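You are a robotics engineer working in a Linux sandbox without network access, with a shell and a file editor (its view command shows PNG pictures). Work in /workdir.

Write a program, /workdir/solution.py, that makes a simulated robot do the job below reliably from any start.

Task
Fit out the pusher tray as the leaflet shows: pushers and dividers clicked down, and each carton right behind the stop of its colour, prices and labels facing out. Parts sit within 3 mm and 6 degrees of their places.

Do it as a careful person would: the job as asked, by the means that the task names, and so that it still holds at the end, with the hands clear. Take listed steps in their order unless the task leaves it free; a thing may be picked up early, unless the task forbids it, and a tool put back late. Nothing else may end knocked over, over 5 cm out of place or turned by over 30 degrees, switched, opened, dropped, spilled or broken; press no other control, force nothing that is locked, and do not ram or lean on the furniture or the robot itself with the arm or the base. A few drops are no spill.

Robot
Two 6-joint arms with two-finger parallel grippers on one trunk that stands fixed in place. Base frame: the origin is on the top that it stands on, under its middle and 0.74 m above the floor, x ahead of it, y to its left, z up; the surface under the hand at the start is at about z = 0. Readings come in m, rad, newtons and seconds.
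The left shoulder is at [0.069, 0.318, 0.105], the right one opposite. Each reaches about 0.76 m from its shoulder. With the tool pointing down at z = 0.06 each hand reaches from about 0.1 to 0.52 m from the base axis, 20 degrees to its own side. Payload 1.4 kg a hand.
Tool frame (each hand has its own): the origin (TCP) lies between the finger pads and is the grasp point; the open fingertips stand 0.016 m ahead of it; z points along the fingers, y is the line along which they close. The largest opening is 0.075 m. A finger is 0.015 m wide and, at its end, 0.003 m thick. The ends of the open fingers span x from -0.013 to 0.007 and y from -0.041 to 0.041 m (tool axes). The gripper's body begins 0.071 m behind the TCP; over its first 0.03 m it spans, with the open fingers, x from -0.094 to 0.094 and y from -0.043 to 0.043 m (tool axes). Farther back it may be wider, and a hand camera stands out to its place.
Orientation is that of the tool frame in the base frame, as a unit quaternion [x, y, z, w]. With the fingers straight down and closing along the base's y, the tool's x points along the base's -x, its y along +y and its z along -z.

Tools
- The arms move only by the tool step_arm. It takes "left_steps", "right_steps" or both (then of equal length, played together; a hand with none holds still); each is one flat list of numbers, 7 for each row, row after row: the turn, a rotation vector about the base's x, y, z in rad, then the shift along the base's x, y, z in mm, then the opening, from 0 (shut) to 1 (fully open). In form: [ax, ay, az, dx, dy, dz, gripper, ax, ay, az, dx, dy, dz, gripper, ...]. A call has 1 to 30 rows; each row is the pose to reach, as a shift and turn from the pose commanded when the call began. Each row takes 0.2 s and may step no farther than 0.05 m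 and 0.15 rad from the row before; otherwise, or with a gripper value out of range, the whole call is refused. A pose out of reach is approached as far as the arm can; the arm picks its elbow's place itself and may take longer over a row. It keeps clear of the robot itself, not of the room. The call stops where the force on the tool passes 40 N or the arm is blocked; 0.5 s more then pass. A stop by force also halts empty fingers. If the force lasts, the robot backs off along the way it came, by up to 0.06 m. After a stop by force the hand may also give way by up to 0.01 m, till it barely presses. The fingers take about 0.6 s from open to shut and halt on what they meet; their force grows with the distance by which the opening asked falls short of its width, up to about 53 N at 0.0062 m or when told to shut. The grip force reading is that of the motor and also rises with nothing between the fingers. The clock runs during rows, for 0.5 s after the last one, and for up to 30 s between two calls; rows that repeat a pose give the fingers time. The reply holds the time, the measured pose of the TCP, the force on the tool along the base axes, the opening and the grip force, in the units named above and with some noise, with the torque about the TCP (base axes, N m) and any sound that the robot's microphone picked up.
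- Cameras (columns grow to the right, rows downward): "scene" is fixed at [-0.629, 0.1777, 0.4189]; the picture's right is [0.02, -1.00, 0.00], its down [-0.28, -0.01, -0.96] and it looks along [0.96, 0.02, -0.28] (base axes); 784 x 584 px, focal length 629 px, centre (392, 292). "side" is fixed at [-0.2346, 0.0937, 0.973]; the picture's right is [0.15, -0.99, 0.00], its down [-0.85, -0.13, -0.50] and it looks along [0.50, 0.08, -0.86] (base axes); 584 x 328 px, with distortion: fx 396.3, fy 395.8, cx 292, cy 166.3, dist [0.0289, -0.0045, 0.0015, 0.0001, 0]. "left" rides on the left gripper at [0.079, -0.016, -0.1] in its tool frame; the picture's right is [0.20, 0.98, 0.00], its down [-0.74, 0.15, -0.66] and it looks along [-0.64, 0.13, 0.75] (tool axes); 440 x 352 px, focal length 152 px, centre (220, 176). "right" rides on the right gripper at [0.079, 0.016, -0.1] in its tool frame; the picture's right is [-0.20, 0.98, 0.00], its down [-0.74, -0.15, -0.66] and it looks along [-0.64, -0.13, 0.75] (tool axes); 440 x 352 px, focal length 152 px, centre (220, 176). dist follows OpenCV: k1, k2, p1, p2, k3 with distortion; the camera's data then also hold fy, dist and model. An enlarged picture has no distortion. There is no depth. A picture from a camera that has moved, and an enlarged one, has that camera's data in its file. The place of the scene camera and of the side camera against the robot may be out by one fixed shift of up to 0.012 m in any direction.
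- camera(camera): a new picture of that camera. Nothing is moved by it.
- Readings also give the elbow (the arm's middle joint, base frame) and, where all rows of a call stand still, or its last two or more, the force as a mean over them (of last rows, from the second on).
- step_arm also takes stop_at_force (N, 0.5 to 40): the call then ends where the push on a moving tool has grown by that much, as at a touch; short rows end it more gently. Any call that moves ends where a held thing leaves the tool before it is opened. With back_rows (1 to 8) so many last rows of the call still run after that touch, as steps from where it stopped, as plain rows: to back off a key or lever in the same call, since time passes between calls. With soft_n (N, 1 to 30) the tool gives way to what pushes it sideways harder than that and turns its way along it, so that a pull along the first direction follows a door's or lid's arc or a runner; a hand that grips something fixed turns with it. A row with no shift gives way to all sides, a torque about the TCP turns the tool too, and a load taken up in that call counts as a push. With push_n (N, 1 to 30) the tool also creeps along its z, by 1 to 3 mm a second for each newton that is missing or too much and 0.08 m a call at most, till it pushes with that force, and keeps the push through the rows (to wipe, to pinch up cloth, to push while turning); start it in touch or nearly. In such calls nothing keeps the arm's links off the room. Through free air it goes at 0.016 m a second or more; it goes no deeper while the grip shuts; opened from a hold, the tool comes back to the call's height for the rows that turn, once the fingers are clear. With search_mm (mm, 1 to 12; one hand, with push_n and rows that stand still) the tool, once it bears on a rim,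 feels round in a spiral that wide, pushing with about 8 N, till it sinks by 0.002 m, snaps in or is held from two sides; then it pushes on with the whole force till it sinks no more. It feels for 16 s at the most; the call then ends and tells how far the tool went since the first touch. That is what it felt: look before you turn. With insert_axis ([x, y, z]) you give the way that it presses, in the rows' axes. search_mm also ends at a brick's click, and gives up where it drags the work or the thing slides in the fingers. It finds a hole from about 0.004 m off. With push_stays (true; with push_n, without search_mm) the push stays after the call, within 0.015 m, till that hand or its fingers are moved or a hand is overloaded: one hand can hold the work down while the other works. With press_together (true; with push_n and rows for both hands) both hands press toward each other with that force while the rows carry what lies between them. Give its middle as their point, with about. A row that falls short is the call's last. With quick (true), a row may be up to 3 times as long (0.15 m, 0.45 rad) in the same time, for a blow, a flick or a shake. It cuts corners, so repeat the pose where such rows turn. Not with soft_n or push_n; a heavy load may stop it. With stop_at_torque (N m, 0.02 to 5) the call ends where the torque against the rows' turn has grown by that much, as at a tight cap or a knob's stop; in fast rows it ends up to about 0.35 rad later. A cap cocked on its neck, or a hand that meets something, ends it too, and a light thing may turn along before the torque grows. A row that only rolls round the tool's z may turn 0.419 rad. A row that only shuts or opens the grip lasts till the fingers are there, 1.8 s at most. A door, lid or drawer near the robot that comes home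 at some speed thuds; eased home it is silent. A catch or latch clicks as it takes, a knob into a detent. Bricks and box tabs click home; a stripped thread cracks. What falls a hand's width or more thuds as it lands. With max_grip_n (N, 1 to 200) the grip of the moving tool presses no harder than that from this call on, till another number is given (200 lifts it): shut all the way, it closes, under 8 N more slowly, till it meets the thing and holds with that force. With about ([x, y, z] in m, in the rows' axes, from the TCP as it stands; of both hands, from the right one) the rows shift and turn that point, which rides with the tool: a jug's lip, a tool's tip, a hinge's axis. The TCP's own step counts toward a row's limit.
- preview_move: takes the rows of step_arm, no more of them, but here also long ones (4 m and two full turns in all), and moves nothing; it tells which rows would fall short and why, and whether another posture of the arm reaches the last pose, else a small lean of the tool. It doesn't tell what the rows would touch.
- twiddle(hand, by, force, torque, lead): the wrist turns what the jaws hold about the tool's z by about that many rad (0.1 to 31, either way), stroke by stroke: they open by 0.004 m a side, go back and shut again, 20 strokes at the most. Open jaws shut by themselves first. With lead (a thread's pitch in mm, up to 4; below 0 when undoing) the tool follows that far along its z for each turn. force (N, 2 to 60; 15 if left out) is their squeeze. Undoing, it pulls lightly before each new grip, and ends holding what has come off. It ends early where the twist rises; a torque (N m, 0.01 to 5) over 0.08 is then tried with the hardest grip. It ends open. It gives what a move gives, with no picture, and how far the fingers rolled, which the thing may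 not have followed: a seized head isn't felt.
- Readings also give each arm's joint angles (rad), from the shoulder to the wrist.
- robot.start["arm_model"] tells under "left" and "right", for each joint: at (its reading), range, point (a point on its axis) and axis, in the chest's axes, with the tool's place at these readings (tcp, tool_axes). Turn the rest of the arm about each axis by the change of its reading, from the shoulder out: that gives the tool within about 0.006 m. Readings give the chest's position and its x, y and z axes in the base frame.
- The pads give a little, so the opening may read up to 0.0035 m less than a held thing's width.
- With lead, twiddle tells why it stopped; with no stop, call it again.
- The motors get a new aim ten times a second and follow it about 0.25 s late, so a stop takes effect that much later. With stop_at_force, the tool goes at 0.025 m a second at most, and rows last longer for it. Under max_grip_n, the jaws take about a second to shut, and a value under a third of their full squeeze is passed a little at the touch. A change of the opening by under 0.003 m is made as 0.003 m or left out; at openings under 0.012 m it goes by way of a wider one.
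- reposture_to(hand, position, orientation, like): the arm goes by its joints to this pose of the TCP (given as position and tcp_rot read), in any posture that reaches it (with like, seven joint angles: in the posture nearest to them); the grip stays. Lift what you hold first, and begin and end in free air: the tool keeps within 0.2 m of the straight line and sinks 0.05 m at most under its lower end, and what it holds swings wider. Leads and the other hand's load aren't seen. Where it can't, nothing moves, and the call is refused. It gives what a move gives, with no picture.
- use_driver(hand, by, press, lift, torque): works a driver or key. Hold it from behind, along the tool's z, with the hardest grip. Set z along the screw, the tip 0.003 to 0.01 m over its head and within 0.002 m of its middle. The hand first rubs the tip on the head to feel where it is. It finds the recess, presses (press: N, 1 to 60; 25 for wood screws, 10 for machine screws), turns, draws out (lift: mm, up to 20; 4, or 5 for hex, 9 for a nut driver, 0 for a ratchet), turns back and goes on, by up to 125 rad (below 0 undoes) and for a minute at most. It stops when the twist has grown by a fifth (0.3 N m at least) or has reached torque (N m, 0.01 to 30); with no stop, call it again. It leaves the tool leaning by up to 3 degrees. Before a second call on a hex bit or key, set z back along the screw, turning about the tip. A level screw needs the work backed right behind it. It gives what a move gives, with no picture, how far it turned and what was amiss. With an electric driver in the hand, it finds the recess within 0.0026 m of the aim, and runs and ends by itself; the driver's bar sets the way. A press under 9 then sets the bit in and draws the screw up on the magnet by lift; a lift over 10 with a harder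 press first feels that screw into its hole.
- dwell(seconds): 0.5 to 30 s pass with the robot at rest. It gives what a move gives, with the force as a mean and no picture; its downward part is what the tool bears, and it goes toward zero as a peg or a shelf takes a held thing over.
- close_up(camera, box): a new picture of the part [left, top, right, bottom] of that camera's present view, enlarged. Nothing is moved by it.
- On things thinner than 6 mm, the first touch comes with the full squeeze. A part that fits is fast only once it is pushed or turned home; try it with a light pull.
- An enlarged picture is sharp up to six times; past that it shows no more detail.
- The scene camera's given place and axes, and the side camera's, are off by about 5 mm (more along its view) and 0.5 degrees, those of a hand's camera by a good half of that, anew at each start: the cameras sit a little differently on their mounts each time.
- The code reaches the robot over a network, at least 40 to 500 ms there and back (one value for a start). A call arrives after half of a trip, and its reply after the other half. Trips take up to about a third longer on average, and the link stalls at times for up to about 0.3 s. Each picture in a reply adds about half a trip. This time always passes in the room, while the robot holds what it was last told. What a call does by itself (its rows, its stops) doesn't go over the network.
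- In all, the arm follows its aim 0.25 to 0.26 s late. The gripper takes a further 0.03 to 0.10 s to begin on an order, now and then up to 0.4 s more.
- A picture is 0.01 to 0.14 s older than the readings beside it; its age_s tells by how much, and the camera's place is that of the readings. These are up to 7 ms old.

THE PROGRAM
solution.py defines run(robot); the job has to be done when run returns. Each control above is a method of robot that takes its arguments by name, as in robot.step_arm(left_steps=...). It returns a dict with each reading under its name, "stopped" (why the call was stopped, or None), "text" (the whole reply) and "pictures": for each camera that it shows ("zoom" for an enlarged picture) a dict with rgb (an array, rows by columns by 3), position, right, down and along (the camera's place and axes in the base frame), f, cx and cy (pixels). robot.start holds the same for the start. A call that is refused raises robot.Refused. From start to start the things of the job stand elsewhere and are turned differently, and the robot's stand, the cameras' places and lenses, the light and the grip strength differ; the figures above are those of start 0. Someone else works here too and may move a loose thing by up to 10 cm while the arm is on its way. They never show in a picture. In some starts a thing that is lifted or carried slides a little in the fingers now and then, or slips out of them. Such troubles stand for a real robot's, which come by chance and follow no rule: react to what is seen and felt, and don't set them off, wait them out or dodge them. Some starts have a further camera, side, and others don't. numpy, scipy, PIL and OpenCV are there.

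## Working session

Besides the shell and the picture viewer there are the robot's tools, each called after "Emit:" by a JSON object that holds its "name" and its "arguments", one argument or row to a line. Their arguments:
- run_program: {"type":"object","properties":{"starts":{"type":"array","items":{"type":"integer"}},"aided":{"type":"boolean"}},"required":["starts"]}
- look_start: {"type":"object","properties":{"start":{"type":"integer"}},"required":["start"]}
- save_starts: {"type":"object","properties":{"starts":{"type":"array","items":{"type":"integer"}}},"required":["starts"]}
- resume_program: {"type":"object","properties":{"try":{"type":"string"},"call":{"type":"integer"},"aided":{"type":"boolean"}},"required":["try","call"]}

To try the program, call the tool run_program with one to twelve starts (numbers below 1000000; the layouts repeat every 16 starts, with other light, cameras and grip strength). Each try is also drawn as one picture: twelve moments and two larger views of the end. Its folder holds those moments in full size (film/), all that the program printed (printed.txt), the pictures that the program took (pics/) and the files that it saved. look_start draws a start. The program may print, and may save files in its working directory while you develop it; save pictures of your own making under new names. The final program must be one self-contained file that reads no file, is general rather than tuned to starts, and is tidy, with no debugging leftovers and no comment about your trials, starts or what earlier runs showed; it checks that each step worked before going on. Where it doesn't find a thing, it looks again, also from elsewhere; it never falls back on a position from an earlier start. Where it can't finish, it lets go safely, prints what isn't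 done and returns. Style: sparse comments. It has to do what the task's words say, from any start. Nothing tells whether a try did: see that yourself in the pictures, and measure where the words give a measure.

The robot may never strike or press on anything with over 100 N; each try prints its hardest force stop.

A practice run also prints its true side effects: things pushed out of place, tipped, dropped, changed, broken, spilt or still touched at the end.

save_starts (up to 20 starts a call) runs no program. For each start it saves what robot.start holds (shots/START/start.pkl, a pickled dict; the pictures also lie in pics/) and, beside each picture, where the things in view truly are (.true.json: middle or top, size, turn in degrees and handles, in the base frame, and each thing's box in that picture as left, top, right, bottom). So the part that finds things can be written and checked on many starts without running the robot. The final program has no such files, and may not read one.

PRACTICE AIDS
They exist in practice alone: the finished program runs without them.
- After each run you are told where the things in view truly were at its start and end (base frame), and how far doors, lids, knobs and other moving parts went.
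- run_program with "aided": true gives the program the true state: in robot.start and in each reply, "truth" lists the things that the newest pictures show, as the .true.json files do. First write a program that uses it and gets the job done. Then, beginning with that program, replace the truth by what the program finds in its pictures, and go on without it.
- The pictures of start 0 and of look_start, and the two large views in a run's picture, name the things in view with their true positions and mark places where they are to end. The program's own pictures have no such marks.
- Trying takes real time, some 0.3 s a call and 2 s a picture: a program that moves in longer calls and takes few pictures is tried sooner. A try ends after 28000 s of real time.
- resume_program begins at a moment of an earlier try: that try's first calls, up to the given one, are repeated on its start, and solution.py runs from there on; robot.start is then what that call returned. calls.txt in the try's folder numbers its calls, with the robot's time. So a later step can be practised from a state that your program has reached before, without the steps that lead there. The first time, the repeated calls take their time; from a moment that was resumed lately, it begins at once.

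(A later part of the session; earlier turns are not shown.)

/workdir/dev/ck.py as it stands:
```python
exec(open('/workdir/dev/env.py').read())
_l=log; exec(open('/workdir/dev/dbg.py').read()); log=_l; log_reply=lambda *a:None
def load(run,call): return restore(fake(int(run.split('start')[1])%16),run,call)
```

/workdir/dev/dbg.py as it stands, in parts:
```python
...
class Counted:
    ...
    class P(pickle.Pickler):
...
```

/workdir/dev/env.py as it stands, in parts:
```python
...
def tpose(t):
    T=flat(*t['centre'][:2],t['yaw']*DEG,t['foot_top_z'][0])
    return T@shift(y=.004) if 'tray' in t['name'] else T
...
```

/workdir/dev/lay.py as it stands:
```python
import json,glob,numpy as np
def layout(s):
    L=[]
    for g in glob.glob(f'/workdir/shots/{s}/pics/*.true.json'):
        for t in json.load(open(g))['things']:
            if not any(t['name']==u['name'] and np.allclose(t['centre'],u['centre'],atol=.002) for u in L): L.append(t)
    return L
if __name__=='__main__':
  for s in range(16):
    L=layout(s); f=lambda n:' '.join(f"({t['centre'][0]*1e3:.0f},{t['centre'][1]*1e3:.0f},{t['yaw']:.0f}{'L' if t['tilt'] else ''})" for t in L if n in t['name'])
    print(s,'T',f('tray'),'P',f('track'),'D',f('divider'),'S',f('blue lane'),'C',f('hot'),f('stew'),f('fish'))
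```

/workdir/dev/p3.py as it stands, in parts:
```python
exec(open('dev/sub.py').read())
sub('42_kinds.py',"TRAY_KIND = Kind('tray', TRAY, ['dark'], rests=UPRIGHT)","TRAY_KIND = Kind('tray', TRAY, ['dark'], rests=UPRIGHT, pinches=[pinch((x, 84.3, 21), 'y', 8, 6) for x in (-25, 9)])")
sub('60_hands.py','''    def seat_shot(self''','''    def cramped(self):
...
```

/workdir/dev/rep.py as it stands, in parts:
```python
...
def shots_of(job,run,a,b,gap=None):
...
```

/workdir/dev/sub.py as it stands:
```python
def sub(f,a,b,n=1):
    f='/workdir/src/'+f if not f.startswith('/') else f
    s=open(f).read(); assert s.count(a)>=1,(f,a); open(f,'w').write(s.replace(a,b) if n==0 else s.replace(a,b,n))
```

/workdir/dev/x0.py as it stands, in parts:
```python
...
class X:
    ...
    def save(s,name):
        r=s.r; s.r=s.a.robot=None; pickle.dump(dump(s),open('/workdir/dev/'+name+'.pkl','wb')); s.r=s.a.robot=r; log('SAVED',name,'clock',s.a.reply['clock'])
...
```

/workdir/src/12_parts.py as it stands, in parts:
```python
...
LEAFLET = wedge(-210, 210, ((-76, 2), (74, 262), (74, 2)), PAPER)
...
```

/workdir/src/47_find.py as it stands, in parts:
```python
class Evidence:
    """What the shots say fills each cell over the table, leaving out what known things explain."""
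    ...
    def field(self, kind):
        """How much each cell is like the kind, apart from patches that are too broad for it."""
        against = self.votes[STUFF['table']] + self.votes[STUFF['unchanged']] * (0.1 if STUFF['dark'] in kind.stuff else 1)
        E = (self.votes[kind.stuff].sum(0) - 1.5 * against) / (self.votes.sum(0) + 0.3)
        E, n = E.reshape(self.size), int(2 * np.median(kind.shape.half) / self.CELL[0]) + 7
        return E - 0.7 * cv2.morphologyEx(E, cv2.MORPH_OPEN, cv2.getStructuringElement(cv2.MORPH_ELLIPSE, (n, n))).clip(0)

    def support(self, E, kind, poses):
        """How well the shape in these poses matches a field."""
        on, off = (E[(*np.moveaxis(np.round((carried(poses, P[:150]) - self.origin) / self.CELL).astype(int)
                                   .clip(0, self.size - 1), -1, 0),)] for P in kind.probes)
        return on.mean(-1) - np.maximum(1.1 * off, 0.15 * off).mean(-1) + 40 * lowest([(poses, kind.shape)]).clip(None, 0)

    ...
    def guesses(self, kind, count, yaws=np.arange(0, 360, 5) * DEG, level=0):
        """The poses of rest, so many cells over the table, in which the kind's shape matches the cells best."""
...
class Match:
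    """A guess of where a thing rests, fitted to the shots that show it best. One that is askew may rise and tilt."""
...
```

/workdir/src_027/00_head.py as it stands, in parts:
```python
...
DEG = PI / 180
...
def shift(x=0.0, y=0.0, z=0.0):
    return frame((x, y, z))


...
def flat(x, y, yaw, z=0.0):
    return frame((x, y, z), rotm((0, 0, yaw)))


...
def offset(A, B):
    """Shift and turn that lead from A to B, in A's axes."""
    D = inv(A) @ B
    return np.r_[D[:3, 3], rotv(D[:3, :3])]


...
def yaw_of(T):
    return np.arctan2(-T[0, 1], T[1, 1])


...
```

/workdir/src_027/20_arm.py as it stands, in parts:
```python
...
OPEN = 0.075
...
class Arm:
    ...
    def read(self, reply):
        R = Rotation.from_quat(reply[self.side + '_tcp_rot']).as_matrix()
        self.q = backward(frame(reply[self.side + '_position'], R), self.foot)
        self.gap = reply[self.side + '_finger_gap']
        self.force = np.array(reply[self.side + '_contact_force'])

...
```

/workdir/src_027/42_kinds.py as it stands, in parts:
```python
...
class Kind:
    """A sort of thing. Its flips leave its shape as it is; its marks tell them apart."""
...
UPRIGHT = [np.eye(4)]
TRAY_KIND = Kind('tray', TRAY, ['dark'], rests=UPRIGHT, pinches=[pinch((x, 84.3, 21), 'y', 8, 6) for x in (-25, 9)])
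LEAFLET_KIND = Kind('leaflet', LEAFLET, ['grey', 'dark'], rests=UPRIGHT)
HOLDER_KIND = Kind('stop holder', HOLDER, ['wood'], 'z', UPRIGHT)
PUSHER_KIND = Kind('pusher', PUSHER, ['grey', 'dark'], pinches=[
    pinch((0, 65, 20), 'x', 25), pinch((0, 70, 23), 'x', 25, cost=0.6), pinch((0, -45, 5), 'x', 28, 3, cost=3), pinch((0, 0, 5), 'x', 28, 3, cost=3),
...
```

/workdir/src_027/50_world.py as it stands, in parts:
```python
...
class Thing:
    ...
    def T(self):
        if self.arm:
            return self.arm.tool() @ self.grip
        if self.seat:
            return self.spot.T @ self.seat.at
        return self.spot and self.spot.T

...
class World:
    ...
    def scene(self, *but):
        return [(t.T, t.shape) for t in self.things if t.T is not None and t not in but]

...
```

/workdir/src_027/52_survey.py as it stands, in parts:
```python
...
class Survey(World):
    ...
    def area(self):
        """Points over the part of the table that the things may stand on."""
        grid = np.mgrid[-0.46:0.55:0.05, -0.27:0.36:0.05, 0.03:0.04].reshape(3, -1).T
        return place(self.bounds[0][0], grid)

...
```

```bash
cd /workdir; cat dev/b.sh; echo ----; cat dev/dbg.py 2>/dev/null | head -150; echo ----; cat dev/rep.py; echo; echo ----; cat dev/t67.py; echo ----; cat dev/t66.py; nproc; free -m
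```

```text
#!/bin/bash
# usage: b.sh "python settings"
cd /workdir; (cat src/*.py dev/dbg.py; echo "RESUME = None"; echo "$1"; cat dev/r0.py) > solution.py; python3 -c "import ast;ast.parse(open('solution.py').read())" && python3 dev/names.py solution.py; wc -l solution.py
----
import pickle, time, os, json
np.set_printoptions(linewidth=200, suppress=True, precision=1)
U = np.array([1e3] * 3 + [1 / DEG] * 3)
T0 = time.time(); CALLS = [0]; TROUBLES = [0]; MAXTROUBLE = 99; STOP = [lambda job: False]
class Halt(Exception): pass
def log(*a):
    with open('log.txt', 'a') as f: print('%4d c%d' % (time.time() - T0, CALLS[0]), *a, file=f)
def log_reply(arm, reply):
    with open('rec.txt', 'a') as f: print(CALLS[0], int(arm.side == 'left'), *np.round(np.r_[arm.aim, arm.q, arm.force, reply[arm.side + '_wrist_torque']], 5), file=f)
    extra = ' '.join(l for l in reply['text'].split('\n') if not l.startswith(tuple(k for k in reply if k != 'text') + ('chest', 'left_', 'right_')))
    if reply['stopped'] or extra.strip() or 'short' in reply['text'] or 'reach' in reply['text']: log('   reply', arm.side, arm.force, reply['stopped'], extra[:400], ' '.join(l for l in reply['text'].split('\n') if 'reach' in l)[:300])
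def show(steps):
    return ' '.join('%s[%s w%.0f t%.0f]%s'%(a.side[0],','.join('%.0f'%v for v in g.G[:3,3]*1e3),g.width*1e3,np.arccos(-g.G[2,2])/DEG,h if isinstance(h,str) else '') for a,g,X,h in steps)
def keep(name, shot, fit):
    os.makedirs('fits', exist_ok=True); ims = []
    for p in [p for s in (shot if isinstance(shot, list) else [shot]) for p in s.pictures]:
        im = cv2.resize(p.rgb.clip(0, 255).astype('u1'), (550, 440), interpolation=cv2.INTER_CUBIC); k = 550 / p.size[0]
        for e in fit.edges:
            if e.pic is p:
                for u, d, w, sc in zip(e.found - e.miss[:, None] * e.normal, e.miss, e.clear, e.scale):
                    cv2.circle(im, tuple(np.round((u * k - .5) * 8).astype(int)), 9, (0, 255, 0) if abs(d) < np.hypot(.8, .00035 * sc) and w > 0 else (255, 0, 0), -1, cv2.LINE_AA, 3)
        ims.append(im)
    if ims: cv2.imwrite('fits/%04d_%s%d.jpg' % (CALLS[0], name, len(os.listdir('fits'))), np.hstack(ims)[..., ::-1])
def halt(job):
    TROUBLES[0] += 1
    if TROUBLES[0] > MAXTROUBLE: raise Halt()
class Counted:
    def __init__(s, r): s.r, s.start, s.Refused = r, r.start, r.Refused
    def __getattr__(s, n):
        def f(**k):
            CALLS[0] += 1; o = getattr(s.r, n)(**k)
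            if n == 'camera' and o.get('truth'):
                with open('truth.jsonl', 'a') as g: print(json.dumps([CALLS[0], [{a: b for a, b in t.items() if a in ('name', 'centre', 'yaw', 'tilt')} for t in o['truth']]]), file=g)
            return o
        return f
def singles(robot):
    D = {k: v for k, v in globals().items() if isinstance(v, (type, Kind, Shape)) and getattr(v, '__module__', '') == Kind.__module__}
    for c in LANES: D.update({'sk' + c: STOP_KINDS[c], 'ck' + c: CARTON_KINDS[c], 's' + c: STOPS[c], 'c' + c: CARTONS[c]})
    for i, st in enumerate(STAGES):
        for j, s in enumerate(st): D['seat%d%d' % (i, j)] = s
    D['robot'] = robot; return D
def dump(obj, robot, f):
    ids = {id(v): k for k, v in singles(robot).items()}
    class P(pickle.Pickler):
        def persistent_id(s, o): return 'none' if isinstance(o, Picture) else ids.get(id(o))
    P(open(f, 'wb')).dump(obj)
def undump(f, robot):
    D = {**singles(robot), 'none': None}
    class Q(pickle.Unpickler):
        def persistent_load(s, k): return D[k]
    return Q(open(f, 'rb')).load()
def checkpoint(job):
    os.makedirs('ck', exist_ok=True); L, job.lookouts = job.lookouts, None
    dump(job, job.robot, 'ck/%d.pkl' % CALLS[0]); job.lookouts = L; log('CK')
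    if STOP[0](job): raise Halt()
def restore(robot, run, call):
    import glob
    job = undump(glob.glob('/workdir/runs/%s*/ck/%d.pkl' % (run, call))[0], robot); job.lookouts = {a: lookouts(a) for a in job.arms}; CALLS[0] = call; return job
DROPS = {}
def dropping(thing, when):
    todo = DROPS.get(int(os.getcwd().split('start')[-1].split('_')[0]), []) if 'start' in os.getcwd() else []
    for d in todo:
        if d[0] in thing.name and d[1] == when:
            todo.remove(d); return True
def drop(arm):
    log('DROP', arm.load.name, arm.load.T[:3, 3] * 1e3); arm.send([arm.aim] * 4, arm.load.grasp.opening); raise Trouble('dropped on purpose')
_pick, _fit = Hands.pick, Fitting.run
def pick2(s, thing, arm, *a):
    _pick(s, thing, arm, *a)
    if dropping(thing, 'lift'): drop(arm)
def fit2(s):
    if dropping(s.thing, 'seat'):
        s.hands.descend(s.arm, shift(0.012, 0.01, 0.07) @ s.over(s.seat.entry[-1])); drop(s.arm)
    _fit(s)
Hands.pick, Fitting.run = pick2, fit2
----
exec(open('/workdir/dev/ck.py').read())
import json
from PIL import Image
def picmap(run):
    d=f'/workdir/runs/{run}'
    calls=[int(l.split()[0]) for l in open(d+'/calls.txt') if l.split()[-1] in('camera','close_up')]
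    files=sorted((f for f in os.listdir(d+'/pics') if f.endswith('png')),key=lambda f:int(f.split('_')[0]))
    files=files[len(files)-len(calls):]
    return {c:d+'/pics/'+f for c,f in zip(calls,files)}
def picdata(f):
    j=json.load(open(f[:-3]+'json')); j['rgb']=np.array(Image.open(f).convert('RGB')); return j
def shots_of(job,run,a,b,gap=None):
    M=picmap(run); rec=np.loadtxt(f'/workdir/runs/{run}/rec.txt'); out=[]
    for c,f in M.items():
        if a<=c<=b:
            if 'zoom' in f:
                if out: out[-1].pictures.append(Picture(picdata(f),out[-1].wide.table))
            else:
                for arm in job.arms:
                    r=rec[(rec[:,0]<c)&(rec[:,1]==(arm.side=='left'))]
                    if len(r): arm.q=r[-1,8:14]
                    if gap: arm.gap=gap
                arm=job.arms['right' in f]; s=Shot(arm,job.other(arm),picdata(f)); s.call=c; out.append(s)
    return out

----
exec(open('/workdir/dev/rep.py').read())
import time
for r in sys.argv[1:]:
    c=sorted(int(f[:-4]) for f in os.listdir(f'/workdir/runs/{r}/ck'))[1]
    job=load(r,c); old=job.leaflet.T
    L=[t for l in open(f'/workdir/runs/{r}/truth.jsonl') for t in json.loads(l)[1] if t['name']=='leaflet']
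    if not L: continue
    X=flat(*L[0]['centre'][:2],L[0]['yaw']*DEG)
    shots=[s for s in shots_of(job,r,1,min(c,150),OPEN) if len(s.pictures)==3]
    for t in job.things[1:]: t.spot=None; t.last=None
    ev=Evidence(shots,job.scene()+job.bounds[:1],job.area()); k=LEAFLET_KIND
    G=ev.guesses(k, 10, yaw_of(job.tray.T) + np.arange(-20, 21, 2.5) * DEG)
    f=lambda T:(offset(X,T)*U)[[0,1,5]]
    print(r,'old',old is not None and f(old),'guess',*[f(T) for T in G[:4]])
    print('     ',*['%s %.2f'%(f(m.T),m.score) for m in sorted((Match(k,T,shots,job.scene(),14) for T in G),key=lambda m:-m.score)[:3]])
----
exec(open('/workdir/dev/rep.py').read())
r='027_start51'; job=load(r,172)
L=[json.loads(l) for l in open(f'runs/{r}/truth.jsonl')]; print([t for c,ts in L if 195<c<202 for t in ts if 'pusher' in t['name'] or 'tray' in t['name']][:7])
t=[t for t in job.things if t.arm][0]; t.leave(None); kind=t.kind; print(job.tray.T[:3,3],t.last[:3,3])
shots=shots_of(job,r,173,201,OPEN); P=job.area(); P=P[cdist(P[:,:2],[place(t.last,t.shape.middle)[:2]]).min(1)<.13]
ev=Evidence(shots,job.scene()+job.bounds[:1],P); E=ev.field(kind)
cv2.imwrite('/tmp/b.png',cv2.resize(((np.hstack([E[...,k] for k in range(1,8)]).clip(-1,1)+1)*127).astype('u1'),None,fx=2,fy=2,interpolation=0))
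for T in ev.guesses(kind,6)+ev.guesses(kind,6,level=2)+ev.askew(kind,10):
    m=Match(kind,T,shots,job.scene()); print(place(T,kind.shape.middle)*1e3,T[2,:3],round(yaw_of(T)/DEG),'%.2f'%ev.support(E,kind,T[None])[0],'->',place(m.T,kind.shape.middle)*1e3,m.T[2,:3],'%.2f'%m.score,'%.2f'%ev.support(E,kind,m.T[None])[0])
sys.path.insert(0,'dev'); from tile import tile
M=picmap(r); tile([f for c,f in M.items() if 201<c<220 and 'zoom' in f][:6],'/tmp/a.png',3)
a,b=Image.open('/tmp/a.png'),Image.open('/tmp/b.png'); im=Image.new('RGB',(1500,a.height+b.height)); im.paste(a,(0,0)); im.paste(b,(0,a.height)); im.save('/tmp/a.png')
2
               total        used        free      shared  buff/cache   available
Mem:            3984         345        3308          13         578        3639
Swap:              0           0           0
```

```bash
cd /workdir; cat dev/ck.py; ls runs | grep -E '^02[3-7]' | tr '\n' ' '; cat > dev/t68.py <<'E'
exec(open('/workdir/dev/rep.py').read())
import time
for r in sys.argv[1:]:
    c=sorted(int(f[:-4]) for f in os.listdir(f'/workdir/runs/{r}/ck'))[1]
    job=load(r,c); old=job.leaflet.T
    L=[t for l in open(f'/workdir/runs/{r}/truth.jsonl') for t in json.loads(l)[1] if t['name']=='leaflet']
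    if not L: continue
    X=flat(*L[0]['centre'][:2],L[0]['yaw']*DEG)@shift(y=-.018)
    shots=[s for s in shots_of(job,r,1,min(c,150),OPEN) if len(s.pictures)==3]
    for t in job.things[1:]: t.spot=None; t.last=None
    ev=Evidence(shots,job.scene()+job.bounds[:1],job.area()); k=LEAFLET_KIND
    f=lambda T:(offset(X,T)*U)[[0,1,5]]
    E=ev.field(k)
    print(r,'rel tray',(offset(job.tray.T,X)*U)[[0,1,5]],'true %.2f'%Match(k,X,shots,job.scene(),8).score,'support %.2f'%ev.support(E,k,X[None])[0])
    G=ev.guesses(k, 10, yaw_of(job.tray.T) + np.arange(-20, 21, 2.5) * DEG)
    print('   ',*['%s %.2f'%(f(T),ev.support(E,k,T[None])[0]) for T in G[:5]])
    im=((np.hstack([E[...,k] for k in (0,2,5,9)]).clip(-1,1)+1)*127).astype('u1')
    cv2.imwrite('/tmp/L%s.png'%r[-2:],im)
E
python3 dev/t68.py 027_start55 027_start63 027_start53 027_start50; python3 -c "
from PIL import Image
ims=[Image.open('/tmp/L%d.png'%k) for k in (55,63,53,50)]
W=max(i.width for i in ims); im=Image.new('L',(W,sum(i.height for i in ims))); y=0
for i in ims: im.paste(i,(0,y)); y+=i.height
im.save('/tmp/a.png')"
```

```text
exec(open('/workdir/dev/env.py').read())
_l=log; exec(open('/workdir/dev/dbg.py').read()); log=_l; log_reply=lambda *a:None
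def load(run,call): return restore(fake(int(run.split('start')[1])%16),run,call)
023_start32 023_start33 023_start34 023_start36 024_start33 025_start15 026_start37 026_start41 026_start47 026_start48 026_start52 027_start49 027_start50 027_start51 027_start53 027_start54 027_start55 027_start56 027_start58 027_start63 027_start55 rel tray [  3.5 281.1   4. ] true 0.89 support 0.09
    [-3.3 51.3 -4. ] 0.12 [22.2 46.2 -1.5] 0.14 [ 0.1 59.2 13.5] 0.10 [14.2 53.   8.5] 0.11 [67.2 45.4 -1.5] 0.05
027_start63 rel tray [-102.5  277.1   -1.3] true 0.95 support 0.03
    [14.2 50.2  1.3] 0.14 [-40.9  56.7   3.8] 0.12 [-33.4  65.4  21.3] 0.09 [ 11.4  33.  -16.2] 0.04 [30.2 57.5  8.8] 0.11
027_start53 rel tray [ -8.9 330.5   7.2] true 0.67 support -0.03
    [-0.5 10.3 -9.7] 0.03 [28.9 48.8 12.8] 0.06 [ 2.6 37.4  5.3] 0.07 [ 3.9 38.8 12.8] 0.03 [116.6  46.6   0.3] 0.01
027_start50 rel tray [-87.7 276.6   1. ] true 0.69 support 0.08
    [-22.   41.4  -6. ] 0.02 [-42.2  55.8   1.5] 0.09 [-25.8  15.9 -11. ] 0.03 [-13.9  56.8   1.5] 0.07 [ 16.6  17.4 -11. ] 0.01
```

View /tmp/a.png

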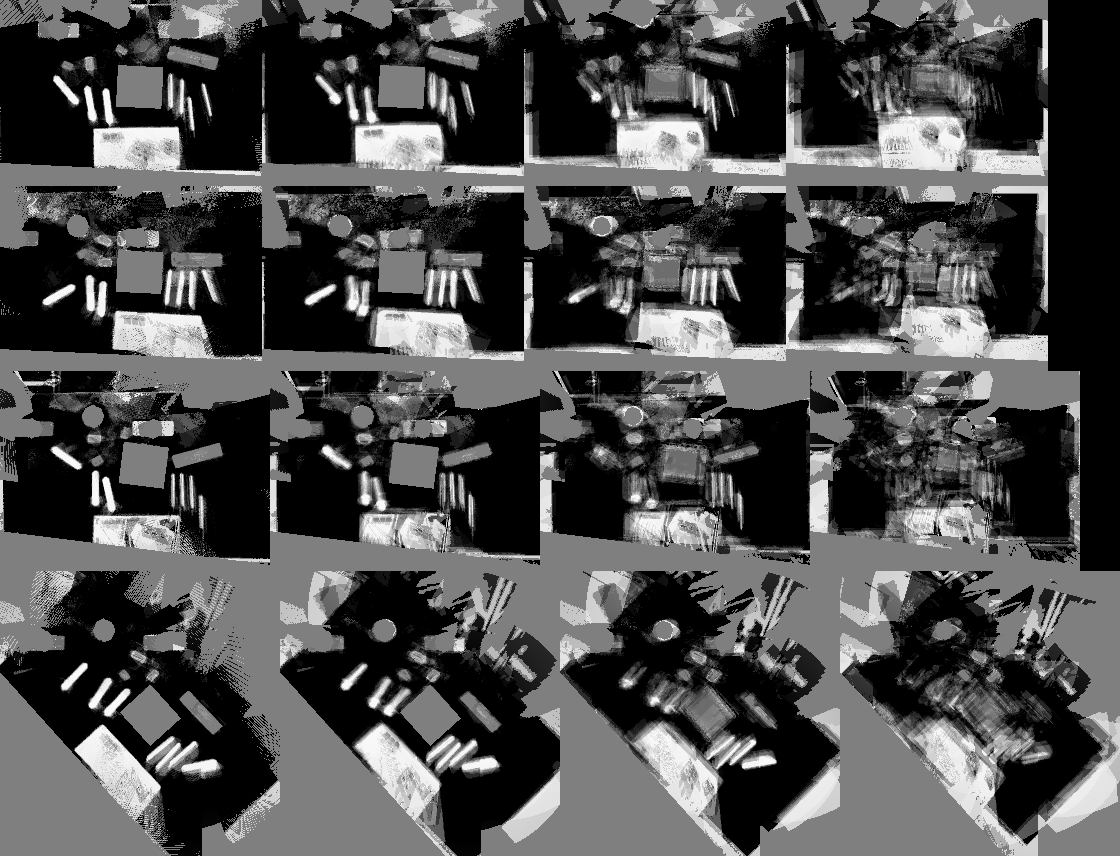

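```bash
cd /workdir; python3 - <<'E'
exec(open('dev/sub.py').read())
sub('42_kinds.py',"""LEAFLET_KIND = Kind('leaflet', LEAFLET, ['grey', 'dark'], rests=UPRIGHT)
""","""LEAFLET_KIND = Kind('leaflet', LEAFLET, ['grey', 'dark'], rests=UPRIGHT)
LEAFLET_KIND.probes = [P[P[:, 1] < 0.03] for P in LEAFLET_KIND.probes]  # what is behind it can't be seen
""")
E
time python3 dev/t67.py 026_start37 026_start41 026_start47 026_start48 026_start52 027_start49 027_start50 027_start51 027_start53 027_start54 027_start55 027_start56 027_start58 027_start63
```

```text
026_start37 old [  0.1 -22.2   0.7] guess [ -3.3 -19.    0.2] [  0.5 -29.3 -17.3] [ 2.7 -8.7 -7.3] [47.2  8.6 12.7]
      [ -0.  -22.4   0.7] 0.79 [  0.8 -20.2  -0.1] 0.79 [ -0.  -22.2   0.7] 0.69
026_start41 old [ 4.  -7.7 -3.3] guess [  1.1 -21.1  -1.5] [ 33.  -18.1  -1.5] [38.1 14.9 11. ] [-13.2  15.1  13.5]
      [  1.8 -19.2   0. ] 0.63 [  7.9 -17.4  -0.6] 0.58 [-2.6 14.1 10.4] 0.28
026_start47 old [  2.2 -17.    0.2] guess [ -0.4 -16.4  -1.3] [ 5.  -6.3  3.7] [5.1 8.1 8.7] [-1.6 21.1 16.2]
      [  1.7 -18.2   0.5] 0.78 [  1.7 -17.5   0.2] 0.77 [ 3.7 -9.1  3.4] 0.38
026_start48 old False guess [  1.5 -17.8  -2.3] [ 1.5 -7.8  2.7] [-3.1 28.2 15.2] [ 12.7 -10.8  -7.3]
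      [ -2.9 -13.3   0.6] 0.84 [ -0.7 -13.8   0.9] 0.83 [ -5.5 -14.8  -0.4] 0.78
026_start52 old [ -0.7 -22.1   0.7] guess [ 36.1 -18.8  -0.4] [  0.7 -20.   -0.4] [-12.2  19.5  14.6] [35.5 20.4 17.1]
      [ -3.1 -20.    1.1] 0.68 [  9.6 -21.7   0.9] 0.55 [-26.9 -19.   -1.1] 0.49
027_start49 old [  0.8 -16.4  -0.9] guess [23.6 17.   6.5] [17.9 20.2 14. ] [ 31.4 -11.8  -3.5] [ -0.6 -22.   -1. ]
      [  1.2 -21.4   0.7] 0.70 [  1.4 -15.5  -1.2] 0.69 [ 3.9 -1.7  5.4] 0.39
027_start50 old [  1.7 -15.4  -0.9] guess [  1.  -20.6  -1. ] [ 32.7 -16.   -1. ] [-28.7  -4.3 -13.5] [-21.6 -14.3  -8.5]
      [  1.2 -19.1   0.1] 0.69 [  5.9 -17.8  -0.3] 0.67 [13.4  1.9 -8.4] 0.24
027_start51 old [  3.7 -19.7  -0. ] guess [  6.1 -17.6   0.7] [-1.3 -0.6  5.7] [-3.4 15.4 13.2] [ -6.8 -14.  -14.3]
      [  3.  -20.    0.1] 0.74 [ 5.9 -7.2  4.3] 0.36 [ 53.6 -17.8   0.9] 0.35
027_start53 old False guess [  3.3 -12.4 -27.2] [109.2  78.3  10.3] [27.4 17.6 12.8] [  9.6  -6.2 -22.2]
      [ 37.9 -18.7   0.2] 0.35 [ -5.6 -11.5 -27.9] 0.27 [  7.4  -3.  -21. ] 0.15
027_start54 old [  0.6 -20.3   0.6] guess [ 32.4 -16.9  -0.8] [26.5 22.9 14.2] [ 13.7 -21.   -8.3] [46.2 15.8 16.7]
      [  1.1 -20.2   0.6] 0.75 [  4.  -19.9  -0.2] 0.72 [ 38.5 -19.8   0.5] 0.56
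027_start55 old [-14.7 -23.6 -20.9] guess [ -2.6 -19.8  -1.5] [-8.5 17.4 13.5] [-5.   3.6  8.5] [ -1.4 -10.5   3.5]
      [ -3.1 -18.6  -0.3] 0.88 [ -4.3 -11.2   3.1] 0.53 [-6.7 -3.5  6.3] 0.39
027_start56 old [-28.6 -20.   -0.1] guess [ -0.4 -18.2   0.3] [-7.   5.6  7.8] [34.5 34.6 17.8] [-24.5  45.9  22.8]
      [ -1.8 -21.1   0.3] 0.86 [ -2.5 -21.3   0.3] 0.79 [ 49.4 -21.2   0.2] 0.48
027_start58 old [  1.1 -18.5   1.1] guess [  1.4 -16.8   0.8] [  4.  -12.7  -6.7] [22.  14.6 13.3] [26.7 -7.5  0.8]
      [ -8.7 -18.3   1.9] 0.72 [  0.3 -16.9  -0. ] 0.67 [ 24.7 -16.2   1.7] 0.49
027_start63 old [-16.7  27.4  -0.3] guess [ -6.4 -12.6   3.8] [-18.3  19.4  16.3] [  2.8 -16.6  -1.2] [24.4 26.7 18.8]
      [ -2.  -17.5   0.9] 0.95 [ -3.3 -17.4   0.8] 0.95 [-33.9  74.6  16.5] 0.20
real	1m10.775s
user	1m42.013s
sys	0m0.846s
```

```bash
cd /workdir; cat dev/env.py | head -40; cat dev/t35.py; cat dev/t60.py; cat dev/t49.py
```

```text
import glob,os,sys,types
exec(''.join(open(f).read() for f in sorted(glob.glob('/workdir/src/*.py'))))
exec(open('/workdir/dev/util.py').read()); exec(open('/workdir/dev/lay.py').read().split("if __name__")[0])
U=np.array([1e3]*3+[1/DEG]*3)
def log(*a): print(*a)
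def log_reply(*a): pass
def fake(s):
    r=types.SimpleNamespace(); r.start=pickle.load(open(f'/workdir/shots/{s}/start.pkl','rb')); return r
def wire(im,pic,C,scene,k=1,col=(255,0,255)):
    for T,sh in scene:
        M=inv(C)@T
        for e in sh.edges:
            X=place(M,e[:6].reshape(2,3))
            if (X[:,2]>.02).all():
                a,b=np.round((pic.pixel(X)*k-.5)*8).astype(int); cv2.line(im,tuple(a),tuple(b),col,1,cv2.LINE_AA,3)
    return im
def tpose(t):
    T=flat(*t['centre'][:2],t['yaw']*DEG,t['foot_top_z'][0])
    return T@shift(y=.004) if 'tray' in t['name'] else T
RUNS={int(d.split('start')[1]):d for d in sorted(glob.glob('/workdir/runs/01[56]_start*'))}
def shape_of(n):
    for k,s in(('tray',TRAY),('track',PUSHER),('divider',DIVIDER),('red lane',STOPS['red']),('green lane',STOPS['green']),('blue lane',STOPS['blue']),('hot',CARTONS['red']),('stew',CARTONS['green']),('fish',CARTONS['blue'])):
        if k in n: return s
def world(s,trim=True):
    D=pickle.load(open(RUNS[s]+'/data.pkl','rb')); r=fake(s%16); w=World(r); side={a.side:a for a in w.arms}
    for a,t in zip(w.arms,D['trim']):
        a.trim=t*trim; a.mount=None
    for d in D['shots']:
        (k,q,g),(k2,q2,g2)=d['postures']; a,b=side[k],side[k2]
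        a.mount=inv(frame(a.foot)@forward(q)[3])@camera_pose(d['raw'][0])
    for d in D['shots']:
        (k,q,g),(k2,q2,g2)=d['postures']; a,b=side[k],side[k2]; a.q,a.gap,b.q,b.gap=q,g,q2,g2
        sh=Shot(a,b,d['raw'][0]); sh.pictures+=[Picture(z,sh.wide.table) for z in d['raw'][1:]]; w.shots.append(sh)
    L=layout(s%16); w.trayT=D['tray']; w.fix=D['tray']@inv(tpose(next(t for t in L if 'tray' in t['name'])))
    w.truth=[(t['name'],w.fix@tpose(t),shape_of(t['name']),t['tilt']) for t in L if shape_of(t['name'])]
    w.truth.append(('holder',next(T for n,T,_,_ in w.truth if 'blue lane' in n)@shift(z=-.012),HOLDER,0))
    return w
__name__='x'; src=open('/workdir/dev/t30.py').read().replace('w=World(fake(s))','w=Job(fake(s))'); exec(src)
for s in map(int,sys.argv[1:]):
    w=truth_world(s); t0=time.time(); print('==',s,end='')
    way=w.elbow_room()
    if way is not None:
        p=Planner(w,w.tray,[]); i=p.picks[0].argmin(); print(' slide',way*1e3,p.picks[0][i],show([(*p.holds[i],0,0)]),end=''); w.tray_moved(shift(*way)@w.tray.T)
    for seats in STAGES:
        while w.free(seats):
            try: t,g=w.choose(w.free(seats))
            except Trouble: print('  STUCK',[x.kind.name for x in w.free(seats)],end=';'); break
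            c,steps,sk=Planner(w,t,g).search(); print(' ',t.name[0]+t.name.split()[-1][0],'%.1f'%c,'skew%.0f'%(sk/DEG) if sk else '',show(steps) if c>3 and len(steps)>1 or c>5 else steps[0][0].side[0],end=';')
            if isinstance(steps[-1][3],Seat): t.leave(w.tray.spot,steps[-1][3])
            else: t.leave(Spot(steps[-1][2])); print('MOVED',end='')
    print(' %.0fs'%(time.time()-t0),flush=True)
exec(open('/workdir/dev/rep.py').read())
import sys
job=load(sys.argv[1],int(sys.argv[2]))
for t in job.things: print(t.name, None if t.T is None else (t.T[:3,3]*1e3, round(yaw_of(t.T)/DEG), t.T[2,:3]), t.arm and t.arm.side, bool(t.seat))
for arm in job.arms:
    print(arm.side,'q',arm.q/DEG,'aim',arm.aim/DEG,'tool',arm.tool()[:3,3]*1e3, 'rest', job.rest_posture(arm)/DEG)
    sp=job.space(arm); print(' clear',sp.clearance(np.array([arm.aim,job.rest_posture(arm)]),arm.gap)*1e3,'height',sp.height(np.array([arm.aim]))*1e3, 'ladder', len(job.ladder(arm,arm.tool(arm.aim),arm.gap)))
    body=arm.body(arm.aim[None],arm.gap); hand=sp.hand(body)
    for k,p in enumerate(hand+body[4:]):
        r=[(round(float(room([p],[o])[0]*1e3),1),i) for i,o in enumerate(sp.obstacles)]
        r=[(a,(sp.obstacles[i][0][:3,3]*1e3).round()) for a,i in r if a<29]
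        if r: print('  piece',k,r)
exec(open('/workdir/dev/rep.py').read())
import time
def log(*a): print(*a) if "stop" in str(a) else 0
for r in sys.argv[1:]:
    c=sorted(int(f[:-4]) for f in os.listdir(f'/workdir/runs/{r}/ck'))[1]
    job=load(r,c); old={t:t.T for t in job.things}
    shots=[s for s in shots_of(job,r,1,c,OPEN) if len(s.pictures)==3]
    for t in job.things[1:]: t.spot=None; t.last=None
    job.inspect=lambda *a,**k:[]; job.sightings=[s for s in job.sightings if s.spot is job.tray.spot]; t0=time.time()
    job.find(shots,job.area())
    print(r,len(shots),'%.0fs'%(time.time()-t0),[t.name if t.T is None else round(1e3*min(t.kind.distance(t.T,T) for o,T in old.items() if o.kind is t.kind and T is not None),1) for t in job.things if old[t] is not None])
```

```bash
cd /workdir; cat > dev/t69.py <<'E'
exec(open('/workdir/dev/env.py').read())
np.set_printoptions(linewidth=200, suppress=True, precision=1)
for s in range(16):
    L=layout(s); tr=tpose(next(t for t in L if 'tray' in t['name'])); lf=[t for t in L if 'leaflet' in t['name']]
    if lf: print(s,(offset(tr,flat(*lf[0]['centre'][:2],lf[0]['yaw']*DEG)@shift(y=-.018))*U)[[0,1,5]], 'tray',tr[:2,3]*1e3,round(yaw_of(tr)/DEG))
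E
python3 dev/t69.py
```

```text
15 [-106.2  278.9   -1. ] tray [230.  306.8] -93
```

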